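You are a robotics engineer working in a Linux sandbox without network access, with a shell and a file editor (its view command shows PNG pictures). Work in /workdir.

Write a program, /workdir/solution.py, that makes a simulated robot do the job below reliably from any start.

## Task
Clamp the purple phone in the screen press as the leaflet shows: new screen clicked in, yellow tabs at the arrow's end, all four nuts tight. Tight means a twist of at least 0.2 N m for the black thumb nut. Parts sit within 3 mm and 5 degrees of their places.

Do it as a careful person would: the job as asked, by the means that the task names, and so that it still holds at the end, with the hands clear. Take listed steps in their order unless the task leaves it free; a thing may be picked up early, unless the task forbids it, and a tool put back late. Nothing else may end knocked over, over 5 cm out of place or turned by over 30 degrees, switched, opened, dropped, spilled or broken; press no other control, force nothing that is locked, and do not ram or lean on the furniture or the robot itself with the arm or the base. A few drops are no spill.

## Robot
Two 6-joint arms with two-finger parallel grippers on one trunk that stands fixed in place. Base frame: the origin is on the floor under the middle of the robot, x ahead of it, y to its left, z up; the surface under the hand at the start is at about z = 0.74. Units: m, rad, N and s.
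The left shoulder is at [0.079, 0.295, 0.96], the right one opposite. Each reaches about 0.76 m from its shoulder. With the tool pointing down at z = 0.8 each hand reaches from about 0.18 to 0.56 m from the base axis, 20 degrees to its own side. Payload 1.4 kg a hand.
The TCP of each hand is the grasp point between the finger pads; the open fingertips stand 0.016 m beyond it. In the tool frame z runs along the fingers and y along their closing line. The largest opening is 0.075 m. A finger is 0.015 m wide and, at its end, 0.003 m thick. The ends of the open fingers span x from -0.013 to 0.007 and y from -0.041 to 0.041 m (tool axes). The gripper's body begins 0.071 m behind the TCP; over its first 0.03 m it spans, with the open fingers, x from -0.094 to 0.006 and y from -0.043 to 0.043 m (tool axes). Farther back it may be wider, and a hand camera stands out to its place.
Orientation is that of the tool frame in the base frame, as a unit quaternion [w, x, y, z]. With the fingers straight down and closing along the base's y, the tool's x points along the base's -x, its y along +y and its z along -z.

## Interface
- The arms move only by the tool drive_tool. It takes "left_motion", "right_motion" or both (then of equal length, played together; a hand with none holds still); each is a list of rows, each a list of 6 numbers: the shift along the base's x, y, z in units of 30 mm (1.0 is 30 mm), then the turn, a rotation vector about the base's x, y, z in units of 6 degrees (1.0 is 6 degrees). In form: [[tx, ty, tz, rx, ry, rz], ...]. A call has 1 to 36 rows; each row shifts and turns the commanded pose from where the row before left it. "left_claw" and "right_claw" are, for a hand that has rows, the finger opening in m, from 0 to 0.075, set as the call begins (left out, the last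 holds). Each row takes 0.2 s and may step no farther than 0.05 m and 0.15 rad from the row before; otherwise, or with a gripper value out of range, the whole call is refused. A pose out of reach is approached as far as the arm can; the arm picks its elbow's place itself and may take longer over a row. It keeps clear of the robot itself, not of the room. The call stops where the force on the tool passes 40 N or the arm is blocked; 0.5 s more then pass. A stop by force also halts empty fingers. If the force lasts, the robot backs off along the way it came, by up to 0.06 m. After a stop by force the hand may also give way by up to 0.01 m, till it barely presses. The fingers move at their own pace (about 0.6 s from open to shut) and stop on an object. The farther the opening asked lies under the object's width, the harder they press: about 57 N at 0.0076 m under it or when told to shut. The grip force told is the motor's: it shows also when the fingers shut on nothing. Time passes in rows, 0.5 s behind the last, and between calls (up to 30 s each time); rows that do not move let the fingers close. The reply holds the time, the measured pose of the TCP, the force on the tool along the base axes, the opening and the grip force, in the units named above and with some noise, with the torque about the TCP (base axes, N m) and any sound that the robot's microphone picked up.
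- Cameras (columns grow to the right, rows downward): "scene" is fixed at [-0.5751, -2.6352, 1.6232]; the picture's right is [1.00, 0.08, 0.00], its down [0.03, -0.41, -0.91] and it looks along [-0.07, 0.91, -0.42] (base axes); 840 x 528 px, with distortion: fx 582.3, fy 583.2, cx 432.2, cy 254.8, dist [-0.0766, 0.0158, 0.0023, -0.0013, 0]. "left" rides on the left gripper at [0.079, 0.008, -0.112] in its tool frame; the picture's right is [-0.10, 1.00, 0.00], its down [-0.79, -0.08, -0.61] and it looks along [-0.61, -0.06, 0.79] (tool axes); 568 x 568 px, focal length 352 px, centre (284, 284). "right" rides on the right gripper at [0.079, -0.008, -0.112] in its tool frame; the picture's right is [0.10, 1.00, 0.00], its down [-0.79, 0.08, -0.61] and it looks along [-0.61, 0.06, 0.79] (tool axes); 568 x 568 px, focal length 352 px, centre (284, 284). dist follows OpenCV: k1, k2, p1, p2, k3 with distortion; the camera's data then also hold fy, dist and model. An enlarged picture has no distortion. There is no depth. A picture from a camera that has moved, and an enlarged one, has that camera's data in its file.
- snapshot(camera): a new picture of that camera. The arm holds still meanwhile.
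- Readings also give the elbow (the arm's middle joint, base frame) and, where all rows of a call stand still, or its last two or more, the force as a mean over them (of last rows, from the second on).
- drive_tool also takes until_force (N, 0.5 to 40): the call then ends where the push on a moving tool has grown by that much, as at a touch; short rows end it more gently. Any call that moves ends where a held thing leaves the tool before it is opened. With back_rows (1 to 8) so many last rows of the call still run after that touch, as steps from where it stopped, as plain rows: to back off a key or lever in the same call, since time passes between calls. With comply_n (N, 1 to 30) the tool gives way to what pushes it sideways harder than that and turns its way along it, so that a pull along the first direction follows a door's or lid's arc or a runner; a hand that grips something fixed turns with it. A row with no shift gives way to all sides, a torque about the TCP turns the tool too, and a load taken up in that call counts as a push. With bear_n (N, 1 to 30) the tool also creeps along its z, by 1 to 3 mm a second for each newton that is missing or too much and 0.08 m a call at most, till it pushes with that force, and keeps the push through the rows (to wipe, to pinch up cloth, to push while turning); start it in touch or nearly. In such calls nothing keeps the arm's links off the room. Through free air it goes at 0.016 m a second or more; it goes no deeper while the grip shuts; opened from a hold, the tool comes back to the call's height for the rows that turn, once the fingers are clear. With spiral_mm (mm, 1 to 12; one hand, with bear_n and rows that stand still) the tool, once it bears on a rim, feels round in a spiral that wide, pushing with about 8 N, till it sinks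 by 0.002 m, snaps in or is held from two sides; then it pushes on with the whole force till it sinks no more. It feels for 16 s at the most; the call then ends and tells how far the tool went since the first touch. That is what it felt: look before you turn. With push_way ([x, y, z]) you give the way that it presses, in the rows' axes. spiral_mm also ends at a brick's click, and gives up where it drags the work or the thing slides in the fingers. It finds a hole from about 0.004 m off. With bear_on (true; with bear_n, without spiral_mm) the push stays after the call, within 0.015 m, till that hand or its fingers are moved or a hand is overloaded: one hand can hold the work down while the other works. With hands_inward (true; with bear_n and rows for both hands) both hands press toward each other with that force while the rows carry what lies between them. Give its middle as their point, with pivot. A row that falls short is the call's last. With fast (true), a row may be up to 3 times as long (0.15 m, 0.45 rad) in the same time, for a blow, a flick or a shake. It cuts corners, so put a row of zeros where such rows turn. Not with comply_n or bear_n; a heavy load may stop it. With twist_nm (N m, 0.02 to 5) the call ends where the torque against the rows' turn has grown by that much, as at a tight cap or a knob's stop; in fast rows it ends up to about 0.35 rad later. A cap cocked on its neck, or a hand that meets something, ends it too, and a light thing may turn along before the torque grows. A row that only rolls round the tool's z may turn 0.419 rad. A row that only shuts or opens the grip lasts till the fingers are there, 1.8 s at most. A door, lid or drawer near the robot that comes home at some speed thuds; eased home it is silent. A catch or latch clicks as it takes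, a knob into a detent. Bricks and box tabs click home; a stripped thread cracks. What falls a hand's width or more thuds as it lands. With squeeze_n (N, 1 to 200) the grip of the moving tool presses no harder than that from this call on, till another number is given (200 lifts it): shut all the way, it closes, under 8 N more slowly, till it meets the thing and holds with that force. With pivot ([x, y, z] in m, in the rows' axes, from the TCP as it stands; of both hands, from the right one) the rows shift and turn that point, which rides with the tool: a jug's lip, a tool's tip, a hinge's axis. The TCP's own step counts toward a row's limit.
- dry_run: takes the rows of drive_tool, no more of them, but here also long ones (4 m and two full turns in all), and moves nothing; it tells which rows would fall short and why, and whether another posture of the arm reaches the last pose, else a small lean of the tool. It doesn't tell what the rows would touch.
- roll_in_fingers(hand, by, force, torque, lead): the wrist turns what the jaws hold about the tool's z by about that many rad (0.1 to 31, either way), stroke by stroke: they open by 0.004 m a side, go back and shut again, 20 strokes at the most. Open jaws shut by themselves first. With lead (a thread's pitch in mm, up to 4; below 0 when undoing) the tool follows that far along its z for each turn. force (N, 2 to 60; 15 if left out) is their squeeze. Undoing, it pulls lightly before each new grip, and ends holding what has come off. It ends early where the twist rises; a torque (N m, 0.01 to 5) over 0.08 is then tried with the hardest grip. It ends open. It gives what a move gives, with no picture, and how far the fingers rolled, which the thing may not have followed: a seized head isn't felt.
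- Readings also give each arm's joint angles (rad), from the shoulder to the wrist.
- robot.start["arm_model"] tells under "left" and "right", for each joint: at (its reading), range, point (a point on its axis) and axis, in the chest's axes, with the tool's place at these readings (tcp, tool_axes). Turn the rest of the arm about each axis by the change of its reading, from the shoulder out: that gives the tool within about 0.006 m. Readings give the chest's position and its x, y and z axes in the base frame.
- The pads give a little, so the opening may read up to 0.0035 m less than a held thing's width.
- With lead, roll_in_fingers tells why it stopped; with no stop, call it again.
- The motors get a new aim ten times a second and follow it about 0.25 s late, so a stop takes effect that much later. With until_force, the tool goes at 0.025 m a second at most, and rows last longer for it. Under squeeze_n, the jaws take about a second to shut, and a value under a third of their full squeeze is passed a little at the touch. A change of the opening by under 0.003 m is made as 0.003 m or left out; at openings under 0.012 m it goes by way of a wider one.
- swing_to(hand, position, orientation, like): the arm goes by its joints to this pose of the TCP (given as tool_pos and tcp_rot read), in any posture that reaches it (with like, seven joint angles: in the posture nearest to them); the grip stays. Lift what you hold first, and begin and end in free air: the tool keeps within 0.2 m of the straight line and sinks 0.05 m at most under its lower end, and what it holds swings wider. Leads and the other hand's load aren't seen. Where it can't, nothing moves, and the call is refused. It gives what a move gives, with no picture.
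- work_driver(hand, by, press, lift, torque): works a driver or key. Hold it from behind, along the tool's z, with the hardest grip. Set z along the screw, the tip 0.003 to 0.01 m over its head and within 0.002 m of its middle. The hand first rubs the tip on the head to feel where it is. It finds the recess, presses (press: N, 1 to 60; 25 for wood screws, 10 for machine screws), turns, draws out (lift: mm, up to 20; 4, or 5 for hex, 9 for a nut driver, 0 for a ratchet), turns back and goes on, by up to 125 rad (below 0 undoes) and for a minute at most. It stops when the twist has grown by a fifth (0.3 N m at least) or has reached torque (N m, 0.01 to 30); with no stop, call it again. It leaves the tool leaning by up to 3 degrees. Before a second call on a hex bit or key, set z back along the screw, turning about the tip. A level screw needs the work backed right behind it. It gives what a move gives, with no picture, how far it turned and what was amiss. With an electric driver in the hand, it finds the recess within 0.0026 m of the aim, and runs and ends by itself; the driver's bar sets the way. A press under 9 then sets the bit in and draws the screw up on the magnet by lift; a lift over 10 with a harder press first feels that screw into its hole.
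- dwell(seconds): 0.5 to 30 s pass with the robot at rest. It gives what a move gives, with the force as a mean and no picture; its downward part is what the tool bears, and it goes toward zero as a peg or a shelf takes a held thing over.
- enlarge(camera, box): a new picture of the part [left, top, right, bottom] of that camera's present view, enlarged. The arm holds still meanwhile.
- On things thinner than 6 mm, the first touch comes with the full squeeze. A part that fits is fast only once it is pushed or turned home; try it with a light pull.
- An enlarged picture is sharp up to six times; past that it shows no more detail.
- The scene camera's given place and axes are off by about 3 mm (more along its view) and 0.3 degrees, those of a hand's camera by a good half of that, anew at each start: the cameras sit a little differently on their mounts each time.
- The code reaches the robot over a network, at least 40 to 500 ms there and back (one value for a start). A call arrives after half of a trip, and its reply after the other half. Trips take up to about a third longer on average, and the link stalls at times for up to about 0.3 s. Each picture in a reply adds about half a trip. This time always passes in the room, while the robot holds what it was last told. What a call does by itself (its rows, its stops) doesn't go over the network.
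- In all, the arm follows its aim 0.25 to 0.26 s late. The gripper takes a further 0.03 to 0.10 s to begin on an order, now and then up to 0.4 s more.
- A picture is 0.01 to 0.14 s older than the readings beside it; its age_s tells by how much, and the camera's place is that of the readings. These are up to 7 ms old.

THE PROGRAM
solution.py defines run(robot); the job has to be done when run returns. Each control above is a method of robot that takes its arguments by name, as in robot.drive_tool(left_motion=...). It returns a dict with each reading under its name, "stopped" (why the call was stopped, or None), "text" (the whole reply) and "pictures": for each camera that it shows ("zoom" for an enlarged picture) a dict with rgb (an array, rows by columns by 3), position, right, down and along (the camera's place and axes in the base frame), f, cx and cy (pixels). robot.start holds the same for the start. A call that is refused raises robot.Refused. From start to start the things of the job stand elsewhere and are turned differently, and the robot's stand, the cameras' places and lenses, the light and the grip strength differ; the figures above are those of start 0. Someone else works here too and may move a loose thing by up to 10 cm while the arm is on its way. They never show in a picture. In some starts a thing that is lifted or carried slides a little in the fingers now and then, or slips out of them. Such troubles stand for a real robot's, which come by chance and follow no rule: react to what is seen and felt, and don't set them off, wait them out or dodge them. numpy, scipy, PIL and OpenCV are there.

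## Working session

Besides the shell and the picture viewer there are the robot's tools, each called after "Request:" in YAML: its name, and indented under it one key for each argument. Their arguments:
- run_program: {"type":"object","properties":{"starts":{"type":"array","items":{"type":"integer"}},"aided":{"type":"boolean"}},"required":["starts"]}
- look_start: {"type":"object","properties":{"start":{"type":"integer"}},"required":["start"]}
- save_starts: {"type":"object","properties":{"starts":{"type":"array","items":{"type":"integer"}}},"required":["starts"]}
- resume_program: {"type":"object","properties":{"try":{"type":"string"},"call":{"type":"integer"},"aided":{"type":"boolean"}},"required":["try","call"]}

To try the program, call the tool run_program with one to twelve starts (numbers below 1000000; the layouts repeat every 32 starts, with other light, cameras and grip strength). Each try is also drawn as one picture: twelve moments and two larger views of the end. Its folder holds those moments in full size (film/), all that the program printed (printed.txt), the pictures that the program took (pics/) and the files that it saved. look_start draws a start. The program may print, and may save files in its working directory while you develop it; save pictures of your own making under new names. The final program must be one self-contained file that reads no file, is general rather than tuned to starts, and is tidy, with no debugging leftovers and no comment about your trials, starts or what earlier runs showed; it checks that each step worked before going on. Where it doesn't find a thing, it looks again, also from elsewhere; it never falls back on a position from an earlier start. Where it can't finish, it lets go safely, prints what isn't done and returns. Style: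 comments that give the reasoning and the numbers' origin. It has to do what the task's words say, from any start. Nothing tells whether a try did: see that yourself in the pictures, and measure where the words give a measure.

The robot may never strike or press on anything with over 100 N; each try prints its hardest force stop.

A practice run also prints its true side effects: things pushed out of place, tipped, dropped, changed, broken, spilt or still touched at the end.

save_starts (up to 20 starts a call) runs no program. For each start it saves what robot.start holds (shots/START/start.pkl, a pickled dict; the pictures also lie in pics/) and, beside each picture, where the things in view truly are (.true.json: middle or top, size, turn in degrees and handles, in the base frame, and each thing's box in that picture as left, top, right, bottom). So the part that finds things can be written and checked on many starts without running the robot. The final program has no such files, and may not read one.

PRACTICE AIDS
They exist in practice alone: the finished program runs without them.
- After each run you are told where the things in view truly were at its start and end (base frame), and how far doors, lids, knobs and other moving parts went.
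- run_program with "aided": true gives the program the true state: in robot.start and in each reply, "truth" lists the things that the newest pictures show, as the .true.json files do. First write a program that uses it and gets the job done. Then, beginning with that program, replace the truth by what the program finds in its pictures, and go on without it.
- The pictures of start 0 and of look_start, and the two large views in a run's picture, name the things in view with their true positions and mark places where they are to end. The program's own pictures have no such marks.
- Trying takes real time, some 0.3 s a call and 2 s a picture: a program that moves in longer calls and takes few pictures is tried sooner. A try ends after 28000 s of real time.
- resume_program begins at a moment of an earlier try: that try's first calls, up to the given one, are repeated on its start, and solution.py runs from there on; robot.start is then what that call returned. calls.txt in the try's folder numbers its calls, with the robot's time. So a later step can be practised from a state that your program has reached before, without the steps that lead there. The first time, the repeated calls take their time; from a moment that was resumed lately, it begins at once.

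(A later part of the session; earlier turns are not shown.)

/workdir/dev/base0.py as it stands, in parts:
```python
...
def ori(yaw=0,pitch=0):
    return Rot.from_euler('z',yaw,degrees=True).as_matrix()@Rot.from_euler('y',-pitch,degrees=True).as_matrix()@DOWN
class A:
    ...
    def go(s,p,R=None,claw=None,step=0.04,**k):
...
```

Request:
run_program:
  starts: [0]

```text
start 0: the program ran to its end; ended at 18 s after 24 calls; force stops 0; side effects: none; picture: runs/004_start0/film.png
truly, at the start (base frame, m): screen press base middle [0.524, 0.173, 0.775], turned -76.0 degrees; purple phone middle [0.328, 0.431, 0.756], turned -87.0 degrees; yellow cushion pad middle [0.508, 0.441, 0.756], turned -87.0 degrees; pressure plate middle [0.558, -0.112, 0.757], turned -96.0 degrees; blue end stop middle [0.381, 0.167, 0.753], turned -36.0 degrees; red clamp bar middle [0.484, -0.105, 0.757], turned -96.0 degrees; blue end stop middle [0.292, 0.186, 0.753], turned 172.0 degrees; red clamp bar middle [0.429, -0.099, 0.757], turned -96.0 degrees; new black screen middle [0.418, 0.436, 0.753], turned -87.0 degrees; black thumb nut middle [0.363, 0.092, 0.748], turned 56.0 degrees; black thumb nut middle [0.295, -0.012, 0.748], turned -76.0 degrees; black thumb nut middle [0.366, -0.12, 0.753], turned -96.0 degrees; black thumb nut middle [0.278, -0.194, 0.748], turned 166.0 degrees; clamp rest middle [0.469, -0.103, 0.746], turned -96.0 degrees; phone rest middle [0.418, 0.436, 0.746], turned -87.0 degrees; leaflet middle [0.753, 0.231, 0.873], turned -89.0 degrees
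truly, at the end (base frame, m): screen press base middle [0.524, 0.173, 0.775], turned -76.0 degrees; purple phone middle [0.328, 0.431, 0.756], turned -87.0 degrees; yellow cushion pad middle [0.508, 0.441, 0.756], turned -87.0 degrees; pressure plate middle [0.558, -0.112, 0.757], turned -96.0 degrees; blue end stop middle [0.381, 0.167, 0.753], turned -36.0 degrees; red clamp bar middle [0.484, -0.105, 0.757], turned -96.0 degrees; blue end stop middle [0.292, 0.186, 0.753], turned 172.0 degrees; red clamp bar middle [0.429, -0.099, 0.757], turned -96.0 degrees; new black screen middle [0.418, 0.436, 0.753], turned -87.0 degrees; black thumb nut middle [0.363, 0.092, 0.748], turned 56.0 degrees; black thumb nut middle [0.295, -0.012, 0.748], turned -76.0 degrees; black thumb nut middle [0.366, -0.12, 0.753], turned -96.0 degrees; black thumb nut middle [0.278, -0.194, 0.748], turned 166.0 degrees; clamp rest middle [0.469, -0.103, 0.746], turned -96.0 degrees; phone rest middle [0.418, 0.436, 0.746], turned -87.0 degrees
left cmd [0.53 0.23 1.03] got [0.5276, 0.2297, 1.0295] rot err [-0.32  0.31  0.27] [-7.6, 1.5, -3.3] None []
left cmd [0.5   0.173 0.9  ] got [0.4961, 0.1747, 0.8973] rot err [ 0.34  0.34 -0.11] [9.1, -1.7, 0.3] None []
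left cmd [0.52  0.173 0.86 ] got [0.4971, 0.1745, 0.8967] rot err [ 0.33 -9.77 -0.14] [9.0, -2.2, 0.6] None []
left cmd [0.37  0.173 0.84 ] got [0.3494, 0.1735, 0.8763] rot err [ -0.02 -10.8   -0.23] [2.3, -0.2, -1.2] None []
left cmd [0.42  0.436 0.87 ] got [0.3981, 0.4361, 0.9101] rot err [  0.38 -10.34   0.43] [-4.5, -2.9, -1.3] None []
right cmd [ 0.49 -0.1   0.87] got [0.4445, -0.1011, 0.8934] rot err [ 0.43 -4.96 -0.38] [-7.5, -3.9, -2.0] None []
right cmd [ 0.4  -0.1   0.82] got [0.349, -0.1029, 0.8439] rot err [ 0.23 -2.84  0.04] [2.8, 2.5, -0.6] None []
left cmd [0.33  0.436 0.82 ] got [0.3084, 0.437, 0.8585] rot err [ 0.1  -9.99  0.5 ] [2.1, 1.7, -0.9] None []
```

```bash
cd /workdir; ls runs/004_start0/pics/*.png | xargs -n1 basename | tr '\n' ' '; cat > dev/m.py <<'E'
import sys,cv2,numpy as np,glob
# montage: m.py run cols size [rot] ids...
run=glob.glob('runs/%03d_*'%int(sys.argv[1]))[0]; cols=int(sys.argv[2]); S=int(sys.argv[3])
ims=[]
for n in sys.argv[4:]:
    f=glob.glob(f'{run}/pics/{int(n):03d}_*.png') if n.isdigit() else glob.glob(f'{run}/**/{n}',recursive=True)
    for g in sorted(f):
        im=cv2.imread(g)
        if n.isdigit(): im=im[::-1,::-1]
        h,w=im.shape[:2]; k=S/max(h,w)
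        im=cv2.resize(im,(int(round(w*k)),int(round(h*k))),interpolation=cv2.INTER_AREA if k<1 else cv2.INTER_CUBIC)
        t=np.zeros((S,S,3),np.uint8);t[:im.shape[0],:im.shape[1]]=im[:S,:S]
        cv2.putText(t,g.split('/')[-1][:-4],(3,14),0,0.45,(0,255,255));ims.append(t)
while len(ims)%cols: ims.append(np.zeros_like(ims[0]))
cv2.imwrite('dev/v.png',np.vstack([np.hstack(ims[i:i+cols]) for i in range(0,len(ims),cols)]))
E
python3 dev/m.py 4 2 700 3 4
```

```text
000_left.png 000_right.png 000_scene.png 002_left.png 003_zoom.png 004_zoom.png 008_left.png 009_zoom.png 011_left.png 012_zoom.png 013_zoom.png 014_zoom.png 017_left.png 018_zoom.png 019_zoom.png 021_right.png 022_zoom.png 024_right.png 027_left.png 
```

View /workdir/dev/v.png

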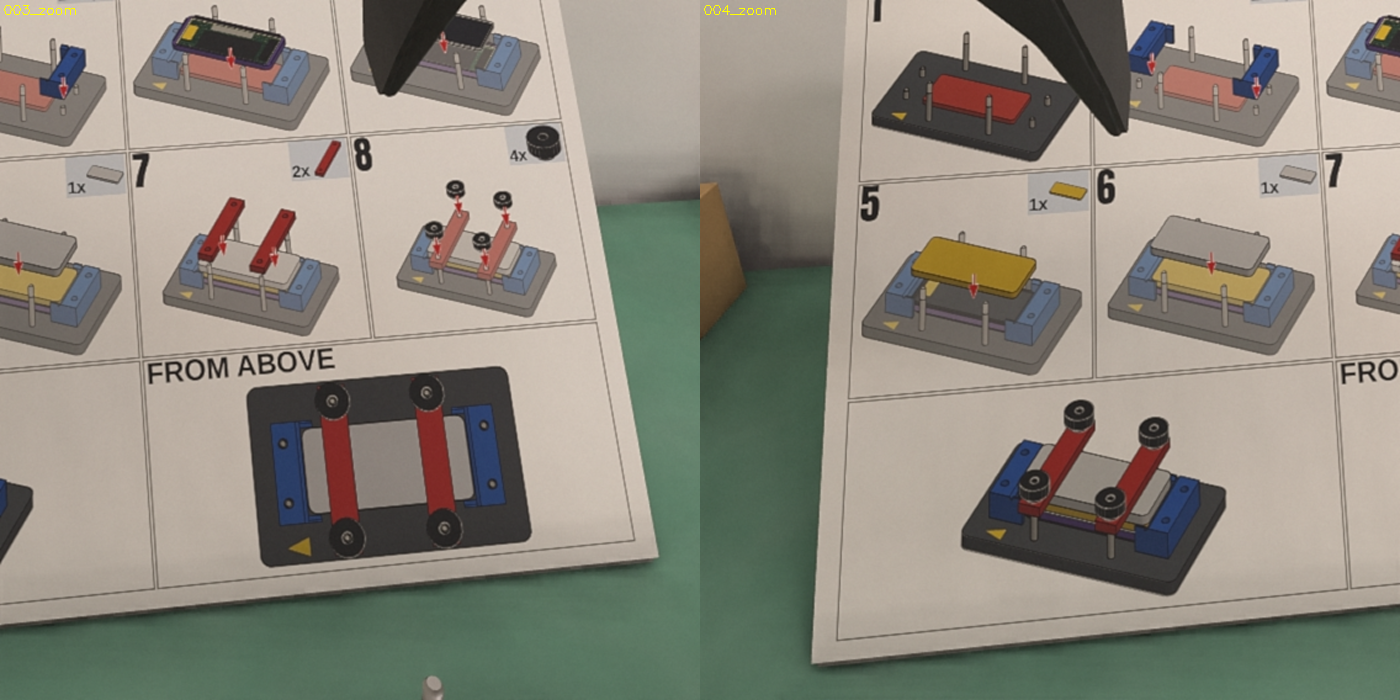

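```bash
cd /workdir; python3 dev/m.py 4 3 500 9 12 13 14 18 19 22 24 27
```

```text
(no output)
```

View /workdir/dev/v.png

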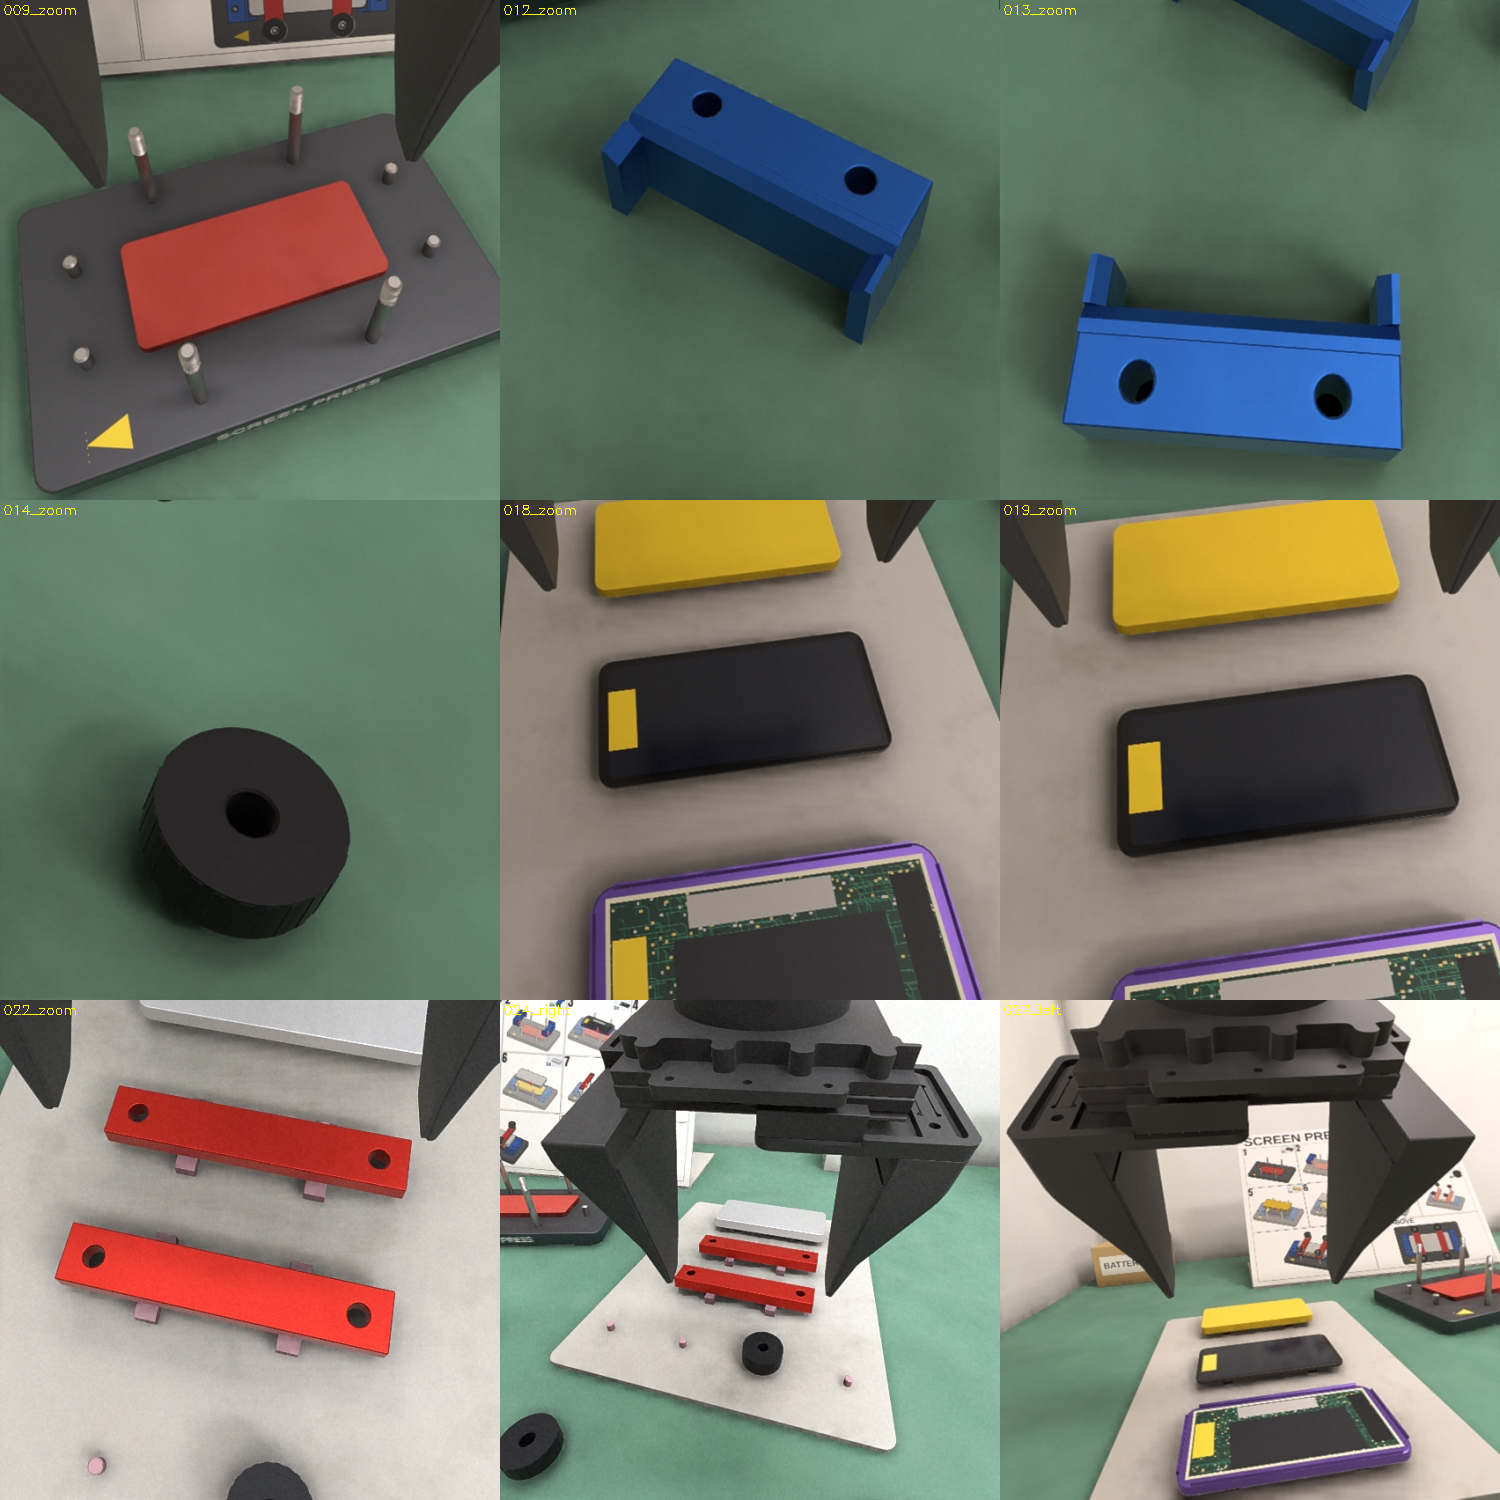

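```bash
cd /workdir; cat > dev/kin0.py <<'E'
import json,pickle,numpy as np
from scipy.spatial.transform import Rotation as Rot
np.set_printoptions(precision=4,suppress=True,linewidth=160)
for s in (0,1,5):
  st=pickle.load(open(f'shots/{s}/start.pkl','rb'))
  for h in('left','right'):
    m=st['arm_model'][h]
    # bring to zero config
    at=np.array(m['at']);P=np.array(m['point']);A=np.array(m['axis'])
    tcp=np.array(m['tcp']);T=np.array(m['tool_axes'])
    P=P.copy();A=A.copy()
    ref=np.array([0,0,0,0,0,np.pi/2,0])
    for i in range(7):
        if not A[i].any(): continue
        R=Rot.from_rotvec(A[i]/np.linalg.norm(A[i])*(ref[i]-at[i])).as_matrix()
        P[i+1:]=(P[i+1:]-P[i])@R.T+P[i];A[i+1:]=A[i+1:]@R.T;tcp=R@(tcp-P[i])+P[i];T=T@R.T
    if s==0: print(h,'\n',np.hstack([P,A]),'\n',T)
    print(s,h,tcp,st['chest position'],st['chest axes'])
E
python3 dev/kin0.py
```

```text
left 
 [[ 0.06    0.3    -0.0409  0.      0.     -1.    ]
 [ 0.08    0.3     0.     -0.      1.      0.    ]
 [ 0.08    0.3     0.      0.      0.      0.    ]
 [ 0.08    0.3     0.264  -0.      1.      0.    ]
 [ 0.02    0.3     0.5091 -0.      1.      0.    ]
 [-0.0195  0.3     0.5831 -1.     -0.0001 -0.0001]
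 [ 0.0201  0.3     0.6184  0.0001 -0.0001 -1.    ]] 
 [[ 1.      0.      0.0001]
 [ 0.      1.     -0.0001]
 [-0.0001  0.0001  1.    ]]
0 left [0.064  0.2999 0.7494] [0.0, 0.0001, 0.9601] [[1.0, -0.0002, 0.0], [0.0002, 1.0, 0.0], [0.0, 0.0, 1.0]]
right 
 [[ 0.06   -0.3    -0.0409  0.      0.      1.    ]
 [ 0.08   -0.3    -0.      0.0001  1.      0.    ]
 [ 0.08   -0.3    -0.      0.      0.      0.    ]
 [ 0.08   -0.2999  0.264   0.0001  1.     -0.    ]
 [ 0.02   -0.3     0.509   0.0001  1.     -0.    ]
 [-0.0194 -0.3     0.583   1.     -0.0001 -0.0002]
 [ 0.02   -0.3     0.6183  0.0003  0.0001  1.    ]] 
 [[ 1.     -0.0001 -0.0003]
 [ 0.0001  1.     -0.0001]
 [ 0.0003  0.0001  1.    ]]
0 right [ 0.064  -0.3     0.7493] [0.0, 0.0001, 0.9601] [[1.0, -0.0002, 0.0], [0.0002, 1.0, 0.0], [0.0, 0.0, 1.0]]
1 left [0.064  0.3    0.7493] [0.0001, -0.0, 0.96] [[1.0, -0.0002, 0.0], [0.0002, 1.0, 0.0], [0.0, 0.0, 1.0]]
1 right [ 0.0641 -0.3     0.7494] [0.0001, -0.0, 0.96] [[1.0, -0.0002, 0.0], [0.0002, 1.0, 0.0], [0.0, 0.0, 1.0]]
5 left [0.0641 0.3    0.7492] [0.0, 0.0001, 0.9599] [[1.0, -0.0002, 0.0], [0.0002, 1.0, 0.0], [0.0, 0.0, 1.0]]
5 right [ 0.0641 -0.3     0.7493] [0.0, 0.0001, 0.9599] [[1.0, -0.0002, 0.0], [0.0002, 1.0, 0.0], [0.0, 0.0, 1.0]]
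```

```bash
cd /workdir; cat > dev/kin.py <<'E'
import numpy as np, json, pickle
from scipy.spatial.transform import Rotation as Rot
DOWN=np.diag([-1.,1,-1])
def rx(a): c,s=np.cos(a),np.sin(a); return np.array([[1,0,0],[0,c,-s],[0,s,c]])
def ry(a): c,s=np.cos(a),np.sin(a); return np.array([[c,0,s],[0,1,0],[-s,0,c]])
def rz(a): c,s=np.cos(a),np.sin(a); return np.array([[c,-s,0],[s,c,0],[0,0,1]])
LO=np.array([-2.583,-1.536,0.24,-1.536,0.035,-2.059]);HI=np.array([3.019,2.059,3.054,1.536,3.107,2.059])
def ik(h,p,R):
    sg=1 if h=='left' else -1
    W=p-0.044*R[:,0]-0.1663*R[:,2]-np.array([0.06,0.3*sg,0.96])
    az=np.arctan2(W[1],W[0]); M=rz(-az)@R
    th=np.arctan2(M[0,2],M[2,2])%(2*np.pi); a=-np.arcsin(M[1,2]); b=np.arctan2(M[1,0],M[1,1])
    r=np.hypot(W[0],W[1])-0.02-0.074*np.sin(th); z=W[2]-0.074*np.cos(th)
    d=np.hypot(r,z); l1=0.264;l2=np.hypot(0.06,0.245)
    c=(d*d-l1*l1-l2*l2)/(2*l1*l2); e=np.arccos(np.clip(c,-1,1))
    q1=np.arctan2(r,z)-np.arctan2(l2*np.sin(e),l1+l2*np.cos(e)); q3=e+np.arctan2(0.06,0.245)
    q=np.array([-sg*az,q1,q3,th-q1-q3,np.pi/2-sg*a,-sg*b])
    return q,l1+l2-d
def margin(h,p,R):
    q,sl=ik(h,p,R)
    return min(np.min(np.minimum(q-LO,HI-q)[[0,1,3,4,5]]),sl*5)
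def things(s):
    T={}
    for c in ['scene','left','right']:
        for t in json.load(open(f'/workdir/shots/{s}/pics/000_{c}.true.json'))['things']: T[(t['name'],tuple(t['centre']))]=t
    return list(T.values())
if __name__=='__main__':
    st=pickle.load(open('shots/0/start.pkl','rb'))
    for h in('left','right'):
        q=st[h+'_tcp_rot'];print(ik(h,np.array(st[h+'_tool_pos']),Rot.from_quat(q[1:]+q[:1]).as_matrix()),st[h+'_joint angles'])
    D=np.radians
    def best(h,p,yaws):
        # least sideways tilt (about tool x), with pitch up to 30
        for side in range(0,40,2):
            for pit in (0,10,-10,20,-20,30,-30):
                for sg in(1,-1):
                    for y in yaws:
                        if margin(h,p,rz(D(y))@ry(D(-pit))@rx(D(sg*side))@DOWN)>0.04: return f'{side}/{pit}'
        return 'X'
    for s in range(32):
        T=things(s);o=f'{s:2d} '
        for t in T:
            if t['name']=='screen press base':
                c=np.array(t['centre']);Rb=rz(D(t['yaw']))
                o+='place '+' '.join(best(h,np.r_[c[:2],0.775],[t['yaw'],t['yaw']+180]) for h in('left','right'))
                o+=' bar '+' '.join(best(h,np.r_[c[:2],0.80],[t['yaw']+90,t['yaw']-90]) for h in('left','right'))
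                o+=' studs '
                for i,j in((1,1),(1,-1),(-1,1),(-1,-1)):
                    p=c+Rb@[0.035*i,0.047*j,0];p[2]=0.815
                    o+='%d '%max(sum(margin(h,p,rz(D(y))@DOWN)>0.02 for y in range(0,360,10))*10 for h in('left','right'))
        for n in('purple phone','new black screen','yellow cushion pad','pressure plate','red clamp bar'):
            for t in T:
                if t['name']==n:
                    o+=f' {n.split()[-1]} '+','.join(best(h,np.r_[t['centre'][:2],0.765],[t['yaw'],t['yaw']+180]) for h in(('left',) if n[1]!='r' and n[0]!='r' else('left','right')))
        print(o)
E
python3 dev/kin.py
```

```text
(array([0.25359352, 0.19696335, 1.68569715, 1.26623258, 1.57512096,
       0.24760933]), np.float64(0.1289916985012708)) [0.253, 0.195, 0.0, 1.688, 1.265, 1.576, 0.248]
(array([0.56896683, 0.32475434, 1.5212679 , 1.29050922, 1.57401875,
       0.56495868]), np.float64(0.10227555874199118)) [0.569, 0.325, 0.0, 1.522, 1.29, 1.574, 0.565]
 0 place 0/0 30/30 bar 0/0 X studs 20 240 100 240  phone 0/0 screen 0/0 pad 0/0 plate 24/30,0/0 bar 4/30,0/0 bar 0/20,0/0
 1 place 0/0 X bar 0/20 X studs 240 0 160 0  phone 0/0 screen 0/0 pad 0/-10 plate 16/-30,0/20 bar 0/-20,0/0 bar 0/0,0/0
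 2 place 0/0 22/-20 bar 0/0 X studs 240 240 240 110  phone 0/0 screen 0/0 pad 0/0 plate 24/30,0/10 bar 0/-20,0/0 bar 0/20,0/0
 3 place 0/0 20/30 bar 0/0 22/30 studs 110 240 250 240  phone 0/0 screen 0/0 pad 0/0 plate 28/30,0/-10 bar 6/30,0/0 bar 0/30,0/0
 4 place 0/0 8/30 bar 0/0 8/30 studs 40 250 100 250  phone 0/0 screen 0/0 pad 0/0 plate X,0/0 bar 14/30,0/0 bar 0/30,0/0
 5 place 0/0 X bar 0/0 32/30 studs 250 250 100 240  phone 0/0 screen 0/0 pad 0/0 plate 22/30,0/0 bar 2/30,0/0 bar 0/20,0/0
 6 place 0/0 18/30 bar 0/0 20/30 studs 250 250 250 240  phone 0/0 screen 0/0 pad 0/0 plate 18/30,0/10 bar 0/30,0/0 bar 0/10,0/0
 7 place 0/20 18/-20 bar 0/20 X studs 0 50 0 190  phone 0/0 screen 0/0 pad 0/0 plate X,2/-10 bar 34/30,0/0 bar 16/30,0/0
 8 place 0/0 26/30 bar 0/0 28/30 studs 250 250 240 250  phone 0/0 screen 0/0 pad 0/0 plate 0/20,0/20 bar 0/0,0/0 bar 0/0,0/0
 9 place 0/0 2/30 bar 0/0 0/-30 studs 250 250 240 240  phone 0/0 screen 0/0 pad 0/0 plate 4/30,0/0 bar 0/20,0/0 bar 0/0,0/0
10 place 0/0 X bar 0/0 X studs 250 250 240 250  phone 0/0 screen 0/0 pad 0/0 plate 0/0,0/30 bar 0/0,0/10 bar 0/0,0/0
11 place 0/0 X bar 0/10 X studs 240 60 240 30  phone 0/0 screen 0/0 pad 0/0 plate 22/30,0/0 bar 2/30,0/0 bar 0/20,0/0
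12 place 0/0 16/-20 bar 0/0 16/30 studs 60 240 240 250  phone 0/0 screen 0/0 pad 0/0 plate X,0/0 bar 16/30,0/0 bar 0/30,0/0
13 place 0/0 X bar 0/10 36/-10 studs 0 240 0 250  phone 0/0 screen 0/0 pad 0/0 plate X,2/-20 bar 16/30,0/0 bar 2/30,0/0
14 place 0/0 X bar 0/0 X studs 250 240 250 240  phone 0/0 screen 0/0 pad 0/10 plate 0/-10,14/30 bar 0/0,0/30 bar 0/0,0/10
15 place 0/0 36/30 bar 0/0 X studs 240 240 250 240  phone 0/0 screen 0/0 pad 0/0 plate 0/20,0/10 bar 0/0,0/0 bar 0/0,0/0
16 place 0/0 0/30 bar 0/10 0/-30 studs 0 250 0 240  phone 0/0 screen 0/0 pad 0/0 plate X,0/0 bar 32/30,0/0 bar 14/30,0/0
17 place 0/0 X bar 0/0 30/30 studs 250 110 250 80  phone 0/0 screen 0/0 pad 0/0 plate 14/30,0/-10 bar 0/30,0/0 bar 0/10,0/0
18 place 0/0 0/20 bar 0/10 0/0 studs 200 10 240 240  phone 0/0 screen 0/0 pad 0/0 plate X,0/0 bar 18/30,0/0 bar 2/30,0/0
19 place 0/0 X bar 0/10 X studs 20 240 10 240  phone 0/0 screen 0/10 pad 0/30 plate 8/-30,16/30 bar 0/-10,0/30 bar 0/0,0/10
20 place 0/0 8/30 bar 0/0 4/30 studs 250 240 250 250  phone 0/0 screen 0/0 pad 0/0 plate 20/30,0/0 bar 0/30,0/0 bar 0/20,0/0
21 place 0/0 X bar 0/10 X studs 240 30 240 0  phone 0/0 screen 0/0 pad 16/-30 plate 38/30,18/-30 bar 14/30,0/-30 bar 0/30,0/0
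22 place 0/0 X bar 0/10 X studs 240 50 240 40  phone 0/0 screen 0/0 pad 0/-10 plate 10/30,0/-20 bar 0/20,0/0 bar 0/10,0/0
23 place 0/20 14/30 bar 0/0 14/30 studs 0 0 200 100  phone 0/0 screen 0/0 pad 0/0 plate X,2/0 bar X,0/0 bar 36/30,0/0
24 place 0/0 26/-30 bar 0/0 X studs 40 240 250 250  phone 0/0 screen 0/0 pad 0/0 plate 12/30,0/0 bar 0/30,0/0 bar 0/10,0/0
25 place 0/0 X bar 0/10 X studs 240 0 240 0  phone 0/0 screen 0/0 pad 4/-30 plate 6/-30,20/30 bar 0/20,0/-20 bar 0/0,0/10
26 place 0/0 22/30 bar 0/20 22/30 studs 0 130 0 250  phone 0/0 screen 0/0 pad 14/0 plate X,14/-20 bar 32/30,0/0 bar 16/30,0/0
27 place 0/0 X bar 0/0 X studs 60 240 100 250  phone 0/0 screen 0/0 pad 0/0 plate 14/30,0/-10 bar 0/30,0/0 bar 0/10,0/0
28 place 0/0 38/30 bar 0/20 X studs 0 100 0 220  phone 0/0 screen 0/0 pad 0/0 plate X,0/30 bar 18/30,0/0 bar 2/30,0/0
29 place 0/10 X bar 0/0 X studs 0 0 240 160  phone 0/0 screen 0/20 pad 10/-30 plate 36/-10,30/30 bar 8/-30,0/-30 bar 0/-20,0/30
30 place 0/30 28/30 bar 8/-30 26/30 studs 0 0 10 0  phone 0/0 screen 0/0 pad 16/0 plate X,14/-30 bar X,0/0 bar X,0/0
31 place 0/0 X bar 0/0 X studs 140 240 140 240  phone 0/0 screen 0/0 pad 0/0 plate 2/-30,0/-10 bar 0/10,0/0 bar 0/0,0/0
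```

```bash
cd /workdir; cat > dev/camerr.py <<'E'
import json,pickle,numpy as np
from scipy.spatial.transform import Rotation as Rot
from scipy.optimize import least_squares
np.set_printoptions(precision=1,suppress=True,linewidth=160)
for s in range(0,32):
  st=pickle.load(open(f'shots/{s}/start.pkl','rb'))
  o=''
  for h in('left','right'):
    pic=st['pictures'][h];C=np.array([pic['right'],pic['down'],pic['along']]).T;p=pic['position']
    T=[t for t in json.load(open(f'shots/{s}/pics/000_{h}.true.json'))['things'] if min(t['box'])>1 and max(t['box'])<566 and t['name'] in('blue end stop','red clamp bar','black thumb nut','pressure plate','purple phone','new black screen','yellow cushion pad')]
    if len(T)<4: o+=' '*60; continue
    def f(x):
        R=Rot.from_rotvec(x[3:]).as_matrix()@C;r=[]
        for t in T:
            Rz=Rot.from_euler('z',t['yaw'],degrees=True).as_matrix()
            if 'nut' in t['name']: P=np.array([[.013*np.cos(a),.013*np.sin(a),k] for a in np.arange(0,6.28,.2) for k in(-.003,.0085)])
            else: P=np.array([[i,j,k] for i in(-.5,.5) for j in(-.5,.5) for k in(-.5,.5)])*t['size']
            Q=(P@Rz.T+t['centre']-p-x[:3])@R;uv=Q[:,:2]/Q[:,2:]*pic['f']+284
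            r+=list(np.r_[uv.min(0),uv.max(0)]-t['box'])
        return np.array(r)
    r=least_squares(f,np.zeros(6),loss='soft_l1')
    q=st[h+'_tcp_rot'];Rt=Rot.from_quat(q[1:]+q[:1]).as_matrix();tp=np.array(st[h+'_tool_pos'])
    dt=Rot.from_rotvec(r.x[3:]).apply(tp-p)+p+r.x[:3]-tp
    o+=f' {h} n={len(T)} rms {np.sqrt(np.mean(r.fun**2)):.1f} tcp {dt*1000} rot {np.degrees(r.x[3:])}'
  print(s,o)
E
python3 dev/camerr.py
```

```text
Traceback (most recent call last):
  File "/workdir/dev/camerr.py", line 10, in <module>
    T=[t for t in json.load(open(f'shots/{s}/pics/000_{h}.true.json'))['things'] if min(t['box'])>1 and max(t['box'])<566 and t['name'] in('blue end stop','red clamp bar','black thumb nut','pressure plate','purple phone','new black screen','yellow cushion pad')]
                                                                                        ~^^^^^^^
KeyError: 'box'
```

```bash
cd /workdir; sed -i "s/if min(t\['box'\])>1/if 'box' in t and min(t['box'])>1/" dev/camerr.py; python3 dev/camerr.py | sed 's/  */ /g'
```

```text
0 left n=4 rms 0.8 tcp [-0.7 -1.9 0.2] rot [ 0.5 -3.6 1.2] right n=7 rms 0.5 tcp [-4.8 -4.5 4. ] rot [-0.4 2.3 1.4]
1 left n=4 rms 7.3 tcp [ 5.2 -4.9 2.3] rot [0.6 4. 0.7] 
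2 right n=8 rms 0.8 tcp [-2.4 -1.4 1.1] rot [-0.3 -0.4 1.2]
3 left n=8 rms 6.7 tcp [-0.4 -3.1 -2.2] rot [-0.5 -2.3 0.1] 
4 left n=6 rms 1.2 tcp [-0.9 11.2 2.2] rot [1.9 2.7 1.3] right n=5 rms 1.2 tcp [-4.3 0.2 -4.1] rot [ 5. -3.9 -0.1]
5 left n=8 rms 8.0 tcp [-3.3 -9.9 -2.8] rot [-2.3 -2.6 -1.1] 
6 left n=4 rms 0.5 tcp [-1.3 1.5 1.5] rot [-1.4 -0.1 2. ] right n=8 rms 5.9 tcp [-4.7 1. -0.8] rot [ 0.8 -0.1 -4.4]
7 right n=8 rms 1.9 tcp [ 1.5 -7.1 -1. ] rot [-1.3 2.7 1.6]
8 left n=4 rms 3.5 tcp [ 4.3 6.6 -0.9] rot [-1.2 0.2 1.4] 
9 right n=7 rms 0.5 tcp [-0.4 -4.9 -0.8] rot [0.7 1.8 3.4]
10 left n=5 rms 0.4 tcp [ 0.3 -3.5 4.3] rot [-2.2 -3.9 -1.5] right n=8 rms 0.6 tcp [-6.2 3.3 -1.4] rot [ 1.9 -1.1 -0.3]
11 left n=6 rms 4.6 tcp [-7.4 5.1 -2.3] rot [ 0.3 2.6 -1.4] 
12 left n=7 rms 12.3 tcp [ 2.7 2.9 -2.6] rot [ 0.6 0.1 -2.1] right n=8 rms 1.4 tcp [-0.5 -4.8 -2.7] rot [-0.3 0.7 -4.6]
13 right n=8 rms 1.5 tcp [ 1.5 -6.5 0.2] rot [-2.4 2.3 4. ]
14 left n=4 rms 2.3 tcp [ 0.9 -3.3 -0.6] rot [ 1.2 -1.4 2.2] right n=8 rms 4.6 tcp [-2.3 0.6 -1.9] rot [-1.4 -2. -0.3]
15 left n=4 rms 1.1 tcp [ 2.9 0.8 -1.2] rot [-0.8 -2.2 -1.1] right n=5 rms 2.0 tcp [-0.1 -3.5 0.7] rot [-0.8 -0.9 3.5]
16 left n=7 rms 15.0 tcp [-1.6 4.2 -2.3] rot [1.2 0.3 3.8] right n=5 rms 12.4 tcp [-2.3 -3.4 4. ] rot [-0.1 0.9 -2.1]
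17 left n=5 rms 3.4 tcp [ 3.1 2.5 -0.1] rot [0.3 1.8 1.5] 
18 left n=4 rms 1.7 tcp [-5.3 -9.2 5.8] rot [-0.4 -0.6 -0.3] right n=8 rms 0.9 tcp [ 0.1 -7.3 -1.9] rot [-1.5 3.1 -1.9]
19 left n=8 rms 14.5 tcp [ 2.7 3.4 -3.3] rot [0.4 1.3 0.3] 
20 left n=4 rms 0.6 tcp [ 5.4 4.8 -0.1] rot [ 2.5 2.7 -0.8] right n=6 rms 4.8 tcp [-4.5 -1.6 -1. ] rot [-0.5 -0.5 -1.7]
21 left n=8 rms 15.9 tcp [ 1.4 0.8 -1.5] rot [-1.3 -1.6 2. ] 
22 left n=6 rms 8.5 tcp [ 0.4 -1.6 -1.5] rot [-0.6 -0.8 -0.7] 
23 right n=7 rms 5.6 tcp [-1.8 -2.4 -1.5] rot [-2. 0.2 2.9]
24 left n=5 rms 2.1 tcp [ 0.9 -1. -4.8] rot [-1.6 -1.4 0.8] right n=7 rms 0.4 tcp [ 9.8 -13.3 -5. ] rot [-4.5 1.8 0.9]
25 left n=4 rms 2.2 tcp [-1.6 -1.6 -1.1] rot [-2.8 -0.9 1.3] right n=7 rms 4.5 tcp [ 1.2 -10.4 -0.9] rot [-1. 1.3 -1.8]
26 left n=6 rms 13.4 tcp [-1.2 -1. 0.9] rot [-1. -1.1 1.4] right n=7 rms 0.8 tcp [-1.4 0.9 -1. ] rot [ 1.5 0.1 -4.3]
27 left n=5 rms 2.3 tcp [-0. 1.3 -2.5] rot [-1.3 1.6 5. ] right n=7 rms 0.6 tcp [-1.4 -9. -0.4] rot [-0.4 1.9 -0.7]
28 left n=9 rms 7.6 tcp [-5.4 1.7 -2.1] rot [-0.6 -1.6 -2.7] right n=7 rms 0.4 tcp [ 1.5 -3.7 -2.4] rot [-0.8 1.6 2.4]
29 left n=5 rms 10.4 tcp [-2.6 3.3 -1. ] rot [-1.3 -2.2 3.2] right n=7 rms 0.9 tcp [-4.3 -3.8 1.9] rot [-1.9 0.2 4.5]
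30 left n=4 rms 6.0 tcp [-6.1 0.2 -0.6] rot [ 1.7 -2.3 2.8] right n=7 rms 0.4 tcp [-1. -2.8 -2.4] rot [-0.9 -0.7 -0.4]
31 left n=5 rms 9.5 tcp [ 5.4 3.1 -2.4] rot [2.5 6.8 4.9] right n=6 rms 5.9 tcp [-2.7 3.4 -4. ] rot [ 1. -2.3 -4.8]
```

```bash
cd /workdir; cat dev/base0.py > solution.py; cat >> solution.py <<'E'
import io,contextlib
np.set_printoptions(precision=2,suppress=True,linewidth=200)
def run(robot):
    L=A(robot,'left')
    r=L.go([0.45,0.25,0.86],ori(60,0))
    def q(p,R=None,**k):
        with contextlib.redirect_stdout(io.StringIO()): r=L.go(p,R,**k)
        return r
    p0=L.p.copy()
    for ax in range(3):
        out=[]
        for k in list(range(1,9))+list(range(7,-1,-1)):
            p=p0.copy();p[ax]+=k*0.0007
            r=q(p); out.append(np.r_[(np.array(r['left_tool_pos'])-p0)*1000,r['left_force']])
        out=np.array(out)
        print('axis',ax);print(out[:,:3].T);print(out[:,3+ax])
    r=robot.dwell(seconds=3);print((np.array(r['left_tool_pos'])-p0)*1000)
    for amp in (4,2):
      for d in ([1,0,0],[0,1,0],[0,0,1],[-1,0,0],[0,-1,0],[0,0,-1]):
        q(p0+np.array(d)*0.02); r=q(p0); e0=(np.array(r['left_tool_pos'])-p0)*1000
        rows=[];last=np.zeros(3)
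        for i in range(12):
            a=amp*0.001*(1-i/11)*(-1)**i*np.array([1,1,1.])
            rows.append(list((a-last)/0.03)+[0,0,0]);last=a
        r=robot.drive_tool(left_motion=rows)
        print(amp,d,e0,(np.array(r['left_tool_pos'])-p0)*1000)
    print(r['text'])
    print(robot.dry_run(left_motion=[[8,0,0,0,0,0]]))
E
```

```text
(no output)
```

Request:
run_program:
  starts: [0]

```text
start 0: the program ran to its end; ended at 109 s after 87 calls; force stops 0; side effects: none; picture: runs/005_start0/film.png
truly, at the start (base frame, m): screen press base middle [0.524, 0.173, 0.775], turned -76.0 degrees; purple phone middle [0.328, 0.431, 0.756], turned -87.0 degrees; yellow cushion pad middle [0.508, 0.441, 0.756], turned -87.0 degrees; pressure plate middle [0.558, -0.112, 0.757], turned -96.0 degrees; blue end stop middle [0.381, 0.167, 0.753], turned -36.0 degrees; red clamp bar middle [0.484, -0.105, 0.757], turned -96.0 degrees; blue end stop middle [0.292, 0.186, 0.753], turned 172.0 degrees; red clamp bar middle [0.429, -0.099, 0.757], turned -96.0 degrees; new black screen middle [0.418, 0.436, 0.753], turned -87.0 degrees; black thumb nut middle [0.363, 0.092, 0.748], turned 56.0 degrees; black thumb nut middle [0.295, -0.012, 0.748], turned -76.0 degrees; black thumb nut middle [0.366, -0.12, 0.753], turned -96.0 degrees; black thumb nut middle [0.278, -0.194, 0.748], turned 166.0 degrees; clamp rest middle [0.469, -0.103, 0.746], turned -96.0 degrees; phone rest middle [0.418, 0.436, 0.746], turned -87.0 degrees; leaflet middle [0.753, 0.231, 0.873], turned -89.0 degrees
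truly, at the end (base frame, m): screen press base middle [0.524, 0.173, 0.775], turned -76.0 degrees; purple phone middle [0.328, 0.431, 0.756], turned -87.0 degrees; yellow cushion pad middle [0.508, 0.441, 0.756], turned -87.0 degrees; pressure plate middle [0.558, -0.112, 0.757], turned -96.0 degrees; blue end stop middle [0.381, 0.167, 0.753], turned -36.0 degrees; red clamp bar middle [0.484, -0.105, 0.757], turned -96.0 degrees; blue end stop middle [0.292, 0.186, 0.753], turned 172.0 degrees; red clamp bar middle [0.429, -0.099, 0.757], turned -96.0 degrees; new black screen middle [0.418, 0.436, 0.753], turned -87.0 degrees; black thumb nut middle [0.363, 0.092, 0.748], turned 56.0 degrees; black thumb nut middle [0.295, -0.012, 0.748], turned -76.0 degrees; black thumb nut middle [0.366, -0.12, 0.753], turned -96.0 degrees; black thumb nut middle [0.278, -0.194, 0.748], turned 166.0 degrees; phone rest middle [0.418, 0.436, 0.746], turned -87.0 degrees; clamp rest middle [0.469, -0.103, 0.746], turned -96.0 degrees; leaflet middle [0.753, 0.231, 0.873], turned -89.0 degrees
-0.3 -0.3]]
[-4.3 -0.9 -4.9 -5.1 -5.  -6.6 -3.2 -6.5 -5.   2.7  3.6  4.3  4.6  5.2  5.4  5.4]
axis 1
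[[-1.9 -1.9 -1.2 -0.9 -0.9 -0.9 -1.2 -1.  -0.8 -0.1 -0.5 -0.5 -0.5 -0.3 -0.6 -0.8]
 [ 0.3  0.3  2.   2.5  2.5  3.7  4.5  5.3  5.2  4.4  3.7  3.2  3.2  2.2  1.1  0.5]
 [-0.1 -0.1 -0.7 -0.5 -0.5 -0.6 -1.2 -0.9 -0.8 -0.4 -0.4 -0.3 -0.3 -0.4 -0.2 -0.4]]
[-0.4 -0.2 -0.8 -0.8 -0.2 -0.7  0.1 -1.  -0.2 -0.2 -0.6  0.3  0.4 -0.4  0.3  0.5]
axis 2
[[ 0.1  0.2 -0.1  0.3  0.5 -0.4 -0.3  0.   0.   0.1  0.1  0.  -0.8 -1.5 -1.2 -1.3]
 [ 0.6  0.5  0.8  0.   0.   0.1  0.1  0.2  0.2  0.3  0.3  0.4  0.2  0.2  0.4 -0.1]
 [ 0.3  0.2  1.1  1.7  2.7  3.   3.   3.6  3.6  3.5  3.5  3.2  2.7  2.   1.5  1.1]]
[-2.2 -1.  -1.8 -1.5 -1.  -0.8 -1.6 -1.  -1.7 -0.9 -0.5  1.1  1.5  0.3  0.6  0.2]
[-1.2  0.1  1. ]
4 [1, 0, 0] [-0.2  0.5 -0.9] [-0.7  0.  -0.4]
4 [0, 1, 0] [-1.3  0.  -0.5] [0.  0.  0.3]
4 [0, 0, 1] [-0.5  0.6  1.1] [-0.9  0.2 -0.7]
4 [-1, 0, 0] [-0.6 -0.1  0.1] [ 0.  -0.1  0.1]
4 [0, -1, 0] [ 0.  -1.7  0.1] [-0.5 -0.1  0.5]
4 [0, 0, -1] [-0.7  0.3 -1.6] [-0.8  0.5 -0.2]
2 [1, 0, 0] [-1.1  0.6 -0.6] [-0.8  0.5 -0.7]
2 [0, 1, 0] [-1.5 -0.3 -0.9] [-0.1 -0.1  0.3]
2 [0, 0, 1] [-0.4  0.1  2.1] [-0.4 -0.1  0. ]
2 [-1, 0, 0] [-0.7  0.5  0.6] [-0.2 -0.3  0.2]
2 [0, -1, 0] [-0.6 -0.6 -0.2] [0.1 0.  0.6]
2 [0, 0, -1] [-1.1 -0.1 -1.3] [-0.2  0.4  0. ]
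time_s: 108.8
left_tool_pos: [0.4498, 0.2504, 0.86]
left_tcp_rot: [0.0, -0.501, 0.866, 0.002]
left_force: [2.3, -0.2, 0.2]
left_ft_torque: [-0.03, 0.01, 0.0]
left_grip_width: 0.0751
left_finger_force: 0.1
left_joint angles: [0.03, 0.613, 0.0, 1.503, 1.03, 1.574, 1.079]
left_elbow: [0.2319, 0.2951, 1.1761]
right_tool_pos: [0.3175, -0.1081, 0.9608]
right_tcp_rot: [0.003, -0.002, 1.0, 0.0]
right_force: [0.5, 0.1, -0.2]
right_ft_torque: [-0.03, -0.01, -0.04]
right_grip_width: 0.0751
right_finger_force: 0.0
right_joint angles: [0.569, 0.325, 0.0, 1.524, 1.29, 1.574, 0.565]
right_elbow: [0.1481, -0.244, 1.2101]
left joints allow a turn about the tool's z of: [3.316, -0.873]
chest position: [0.0, 0.0001, 0.9601]
chest axes: [[1.0, 0.0, 0.0], [0.0, 1.0, 0.0], [0.0, 0.0, 1.0]]
{'stopped': None, 'text': 'left hand would fall short: row 1 (row 1: joint 4 at its end (1 is at the shoulder); short by 0.135 m and 0.0 rad; no clear posture reaches the last pose from here)', 'left hand would fall short': 'row 1 (row 1: joint 4 at its end (1 is at the shoulder); short by 0.135 m and 0.0 rad; no clear posture reaches the last pose from here)', 'pictures': {}}
```

```bash
cd /workdir; cat dev/base0.py > solution.py; cat >> solution.py <<'E'
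import io,contextlib
np.set_printoptions(precision=4,suppress=True,linewidth=200)
def run(robot):
    L=A(robot,'left')
    # grip the near stud of the press and pull
    a=np.radians(-76);Rb=np.array([[np.cos(a),-np.sin(a)],[np.sin(a),np.cos(a)]])
    c=np.array([0.524,0.173])
    s=c+Rb@[-0.035,-0.047]
    L.go([s[0],s[1],0.87],ori(14,0))
    L.go([s[0],s[1],0.80],ori(14,0))
    robot.snapshot(camera='left')
    r=L.go([s[0],s[1],0.80],claw=0.0,squeeze_n=20)
    r=robot.dwell(seconds=1);print(r['left_grip_width'])
    robot.snapshot(camera='left')
    for k in range(1,7):
        r=L.go([s[0],s[1]+0.004*k,0.80])
    robot.snapshot(camera='left')
    L.go([s[0],s[1]+0.01,0.80],claw=0.05)
    L.go([s[0],s[1],0.9])
    # press on the phone rest and drag
    L.go([0.372,0.51,0.85],ori(0,0),claw=0)
    L.go([0.372,0.51,0.775])
    r=L.go([0.372,0.51,0.745],until_force=8);print(r['text'][:200])
    r=robot.drive_tool(left_motion=[[0,0.1,0,0,0,0]]*8,bear_n=15);print(r['text'][:300])
    robot.snapshot(camera='left')
    robot.drive_tool(left_motion=[[0,0,1,0,0,0]]*3)
E
```

```text
(no output)
```

Request:
run_program:
  starts: [0]

```text
start 0: the program ran to its end; ended at 30 s after 21 calls; force stops 0; side effects: none; picture: runs/006_start0/film.png
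truly, at the start (base frame, m): screen press base middle [0.524, 0.173, 0.775], turned -76.0 degrees; purple phone middle [0.328, 0.431, 0.756], turned -87.0 degrees; yellow cushion pad middle [0.508, 0.441, 0.756], turned -87.0 degrees; pressure plate middle [0.558, -0.112, 0.757], turned -96.0 degrees; blue end stop middle [0.381, 0.167, 0.753], turned -36.0 degrees; red clamp bar middle [0.484, -0.105, 0.757], turned -96.0 degrees; blue end stop middle [0.292, 0.186, 0.753], turned 172.0 degrees; red clamp bar middle [0.429, -0.099, 0.757], turned -96.0 degrees; new black screen middle [0.418, 0.436, 0.753], turned -87.0 degrees; black thumb nut middle [0.363, 0.092, 0.748], turned 56.0 degrees; black thumb nut middle [0.295, -0.012, 0.748], turned -76.0 degrees; black thumb nut middle [0.366, -0.12, 0.753], turned -96.0 degrees; black thumb nut middle [0.278, -0.194, 0.748], turned 166.0 degrees; clamp rest middle [0.469, -0.103, 0.746], turned -96.0 degrees; phone rest middle [0.418, 0.436, 0.746], turned -87.0 degrees; leaflet middle [0.753, 0.231, 0.873], turned -89.0 degrees
truly, at the end (base frame, m): screen press base middle [0.524, 0.173, 0.775], turned -76.0 degrees; purple phone middle [0.328, 0.432, 0.756], turned -87.0 degrees; yellow cushion pad middle [0.508, 0.442, 0.756], turned -87.0 degrees; pressure plate middle [0.558, -0.112, 0.757], turned -96.0 degrees; blue end stop middle [0.381, 0.167, 0.753], turned -36.0 degrees; red clamp bar middle [0.484, -0.105, 0.757], turned -96.0 degrees; blue end stop middle [0.292, 0.186, 0.753], turned 172.0 degrees; red clamp bar middle [0.429, -0.099, 0.757], turned -96.0 degrees; new black screen middle [0.418, 0.437, 0.753], turned -87.0 degrees; black thumb nut middle [0.363, 0.092, 0.748], turned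 56.0 degrees; black thumb nut middle [0.295, -0.012, 0.748], turned -76.0 degrees; black thumb nut middle [0.366, -0.12, 0.753], turned -96.0 degrees; black thumb nut middle [0.278, -0.194, 0.748], turned 166.0 degrees; phone rest middle [0.418, 0.437, 0.746], turned -87.0 degrees; clamp rest middle [0.469, -0.103, 0.746], turned -96.0 degrees
left cmd [0.4699 0.1956 0.87  ] got [0.4688, 0.1967, 0.8704] rot err [ 0.11  0.01 -0.33] [-8.4, 2.2, -0.3] None []
left cmd [0.4699 0.1956 0.8   ] got [0.4702, 0.1962, 0.8013] rot err [ 0.01 -0.11 -0.22] [0.0, 0.0, 1.2] None []
left cmd [0.4699 0.1956 0.8   ] got [0.4684, 0.1979, 0.8006] rot err [ 0.55  0.18 -0.11] [1.5, 0.4, 1.6] None []
0.0058
left cmd [0.4699 0.1996 0.8   ] got [0.4689, 0.2, 0.8006] rot err [0.46 0.06 0.14] [1.4, -0.2, 2.3] None []
left cmd [0.4699 0.2036 0.8   ] got [0.4693, 0.2008, 0.8005] rot err [-0.24  0.09  0.36] [4.8, -3.2, 1.2] None []
left cmd [0.4699 0.2076 0.8   ] got [0.4693, 0.2016, 0.8003] rot err [-1.05  0.1   0.59] [4.7, -5.9, 1.7] None []
left cmd [0.4699 0.2116 0.8   ] got [0.4696, 0.2021, 0.8005] rot err [-1.63  0.15  0.7 ] [5.6, -5.5, 1.4] None []
left cmd [0.4699 0.2156 0.8   ] got [0.4696, 0.2026, 0.8005] rot err [-2.87 -0.12  1.17] [4.9, -7.9, 1.3] None []
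left cmd [0.4699 0.2196 0.8   ] got [0.4696, 0.2033, 0.8004] rot err [-3.45 -0.08  1.29] [1.4, -9.9, 0.0] None []
left cmd [0.4699 0.2056 0.8   ] got [0.4702, 0.2048, 0.8008] rot err [-0.57 -0.07  0.25] [-5.7, 0.2, 0.5] None []
left cmd [0.4699 0.1956 0.9   ] got [0.4687, 0.1968, 0.8976] rot err [-0.24  0.09 -0.11] [1.0, 0.3, -2.6] None []
left cmd [0.372 0.51  0.85 ] got [0.3714, 0.5102, 0.8503] rot err [0.23 0.   0.23] [0.6, 1.6, 1.5] None []
left cmd [0.372 0.51  0.775] got [0.3711, 0.5112, 0.7754] rot err [0.23 0.11 0.23] [-0.7, 0.8, 2.2] None []
left cmd [0.372 0.51  0.745] got [0.3703, 0.5113, 0.7615] rot err [0.23 0.34 0.23] [3.4, 1.8, 1.9] stopped in row 1 (left hand): the force on the tool changed by as much as was asked; the commanded pose now lies on the row's line, as far along as the tool got []
time_s: 26.5
left_tool_pos: [0.3703, 0.5113, 0.7615]
left_tcp_rot: [-0.003, -0.002, 1.0, 0.002]
left_force: [3.4, 1.8, 1.9]
left_ft_torque: [-0.02, 0.02, -0.01]
left_grip_width: 0.0
left_finger_force:
time_s: 28.8
left_tool_pos: [0.3681, 0.5155, 0.7604]
left_tcp_rot: [-0.003, -0.014, 0.999, -0.037]
left_force: [0.7, -8.0, 17.9]
left_ft_torque: [0.08, -0.07, 0.06]
left_grip_width: 0.0
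left_finger_force: 4.4
left_joint angles: [-0.576, 0.826, 0.0, 1.571, 0.791, 1.511, -0.548]
left_elbow: [0.2401, 0
```

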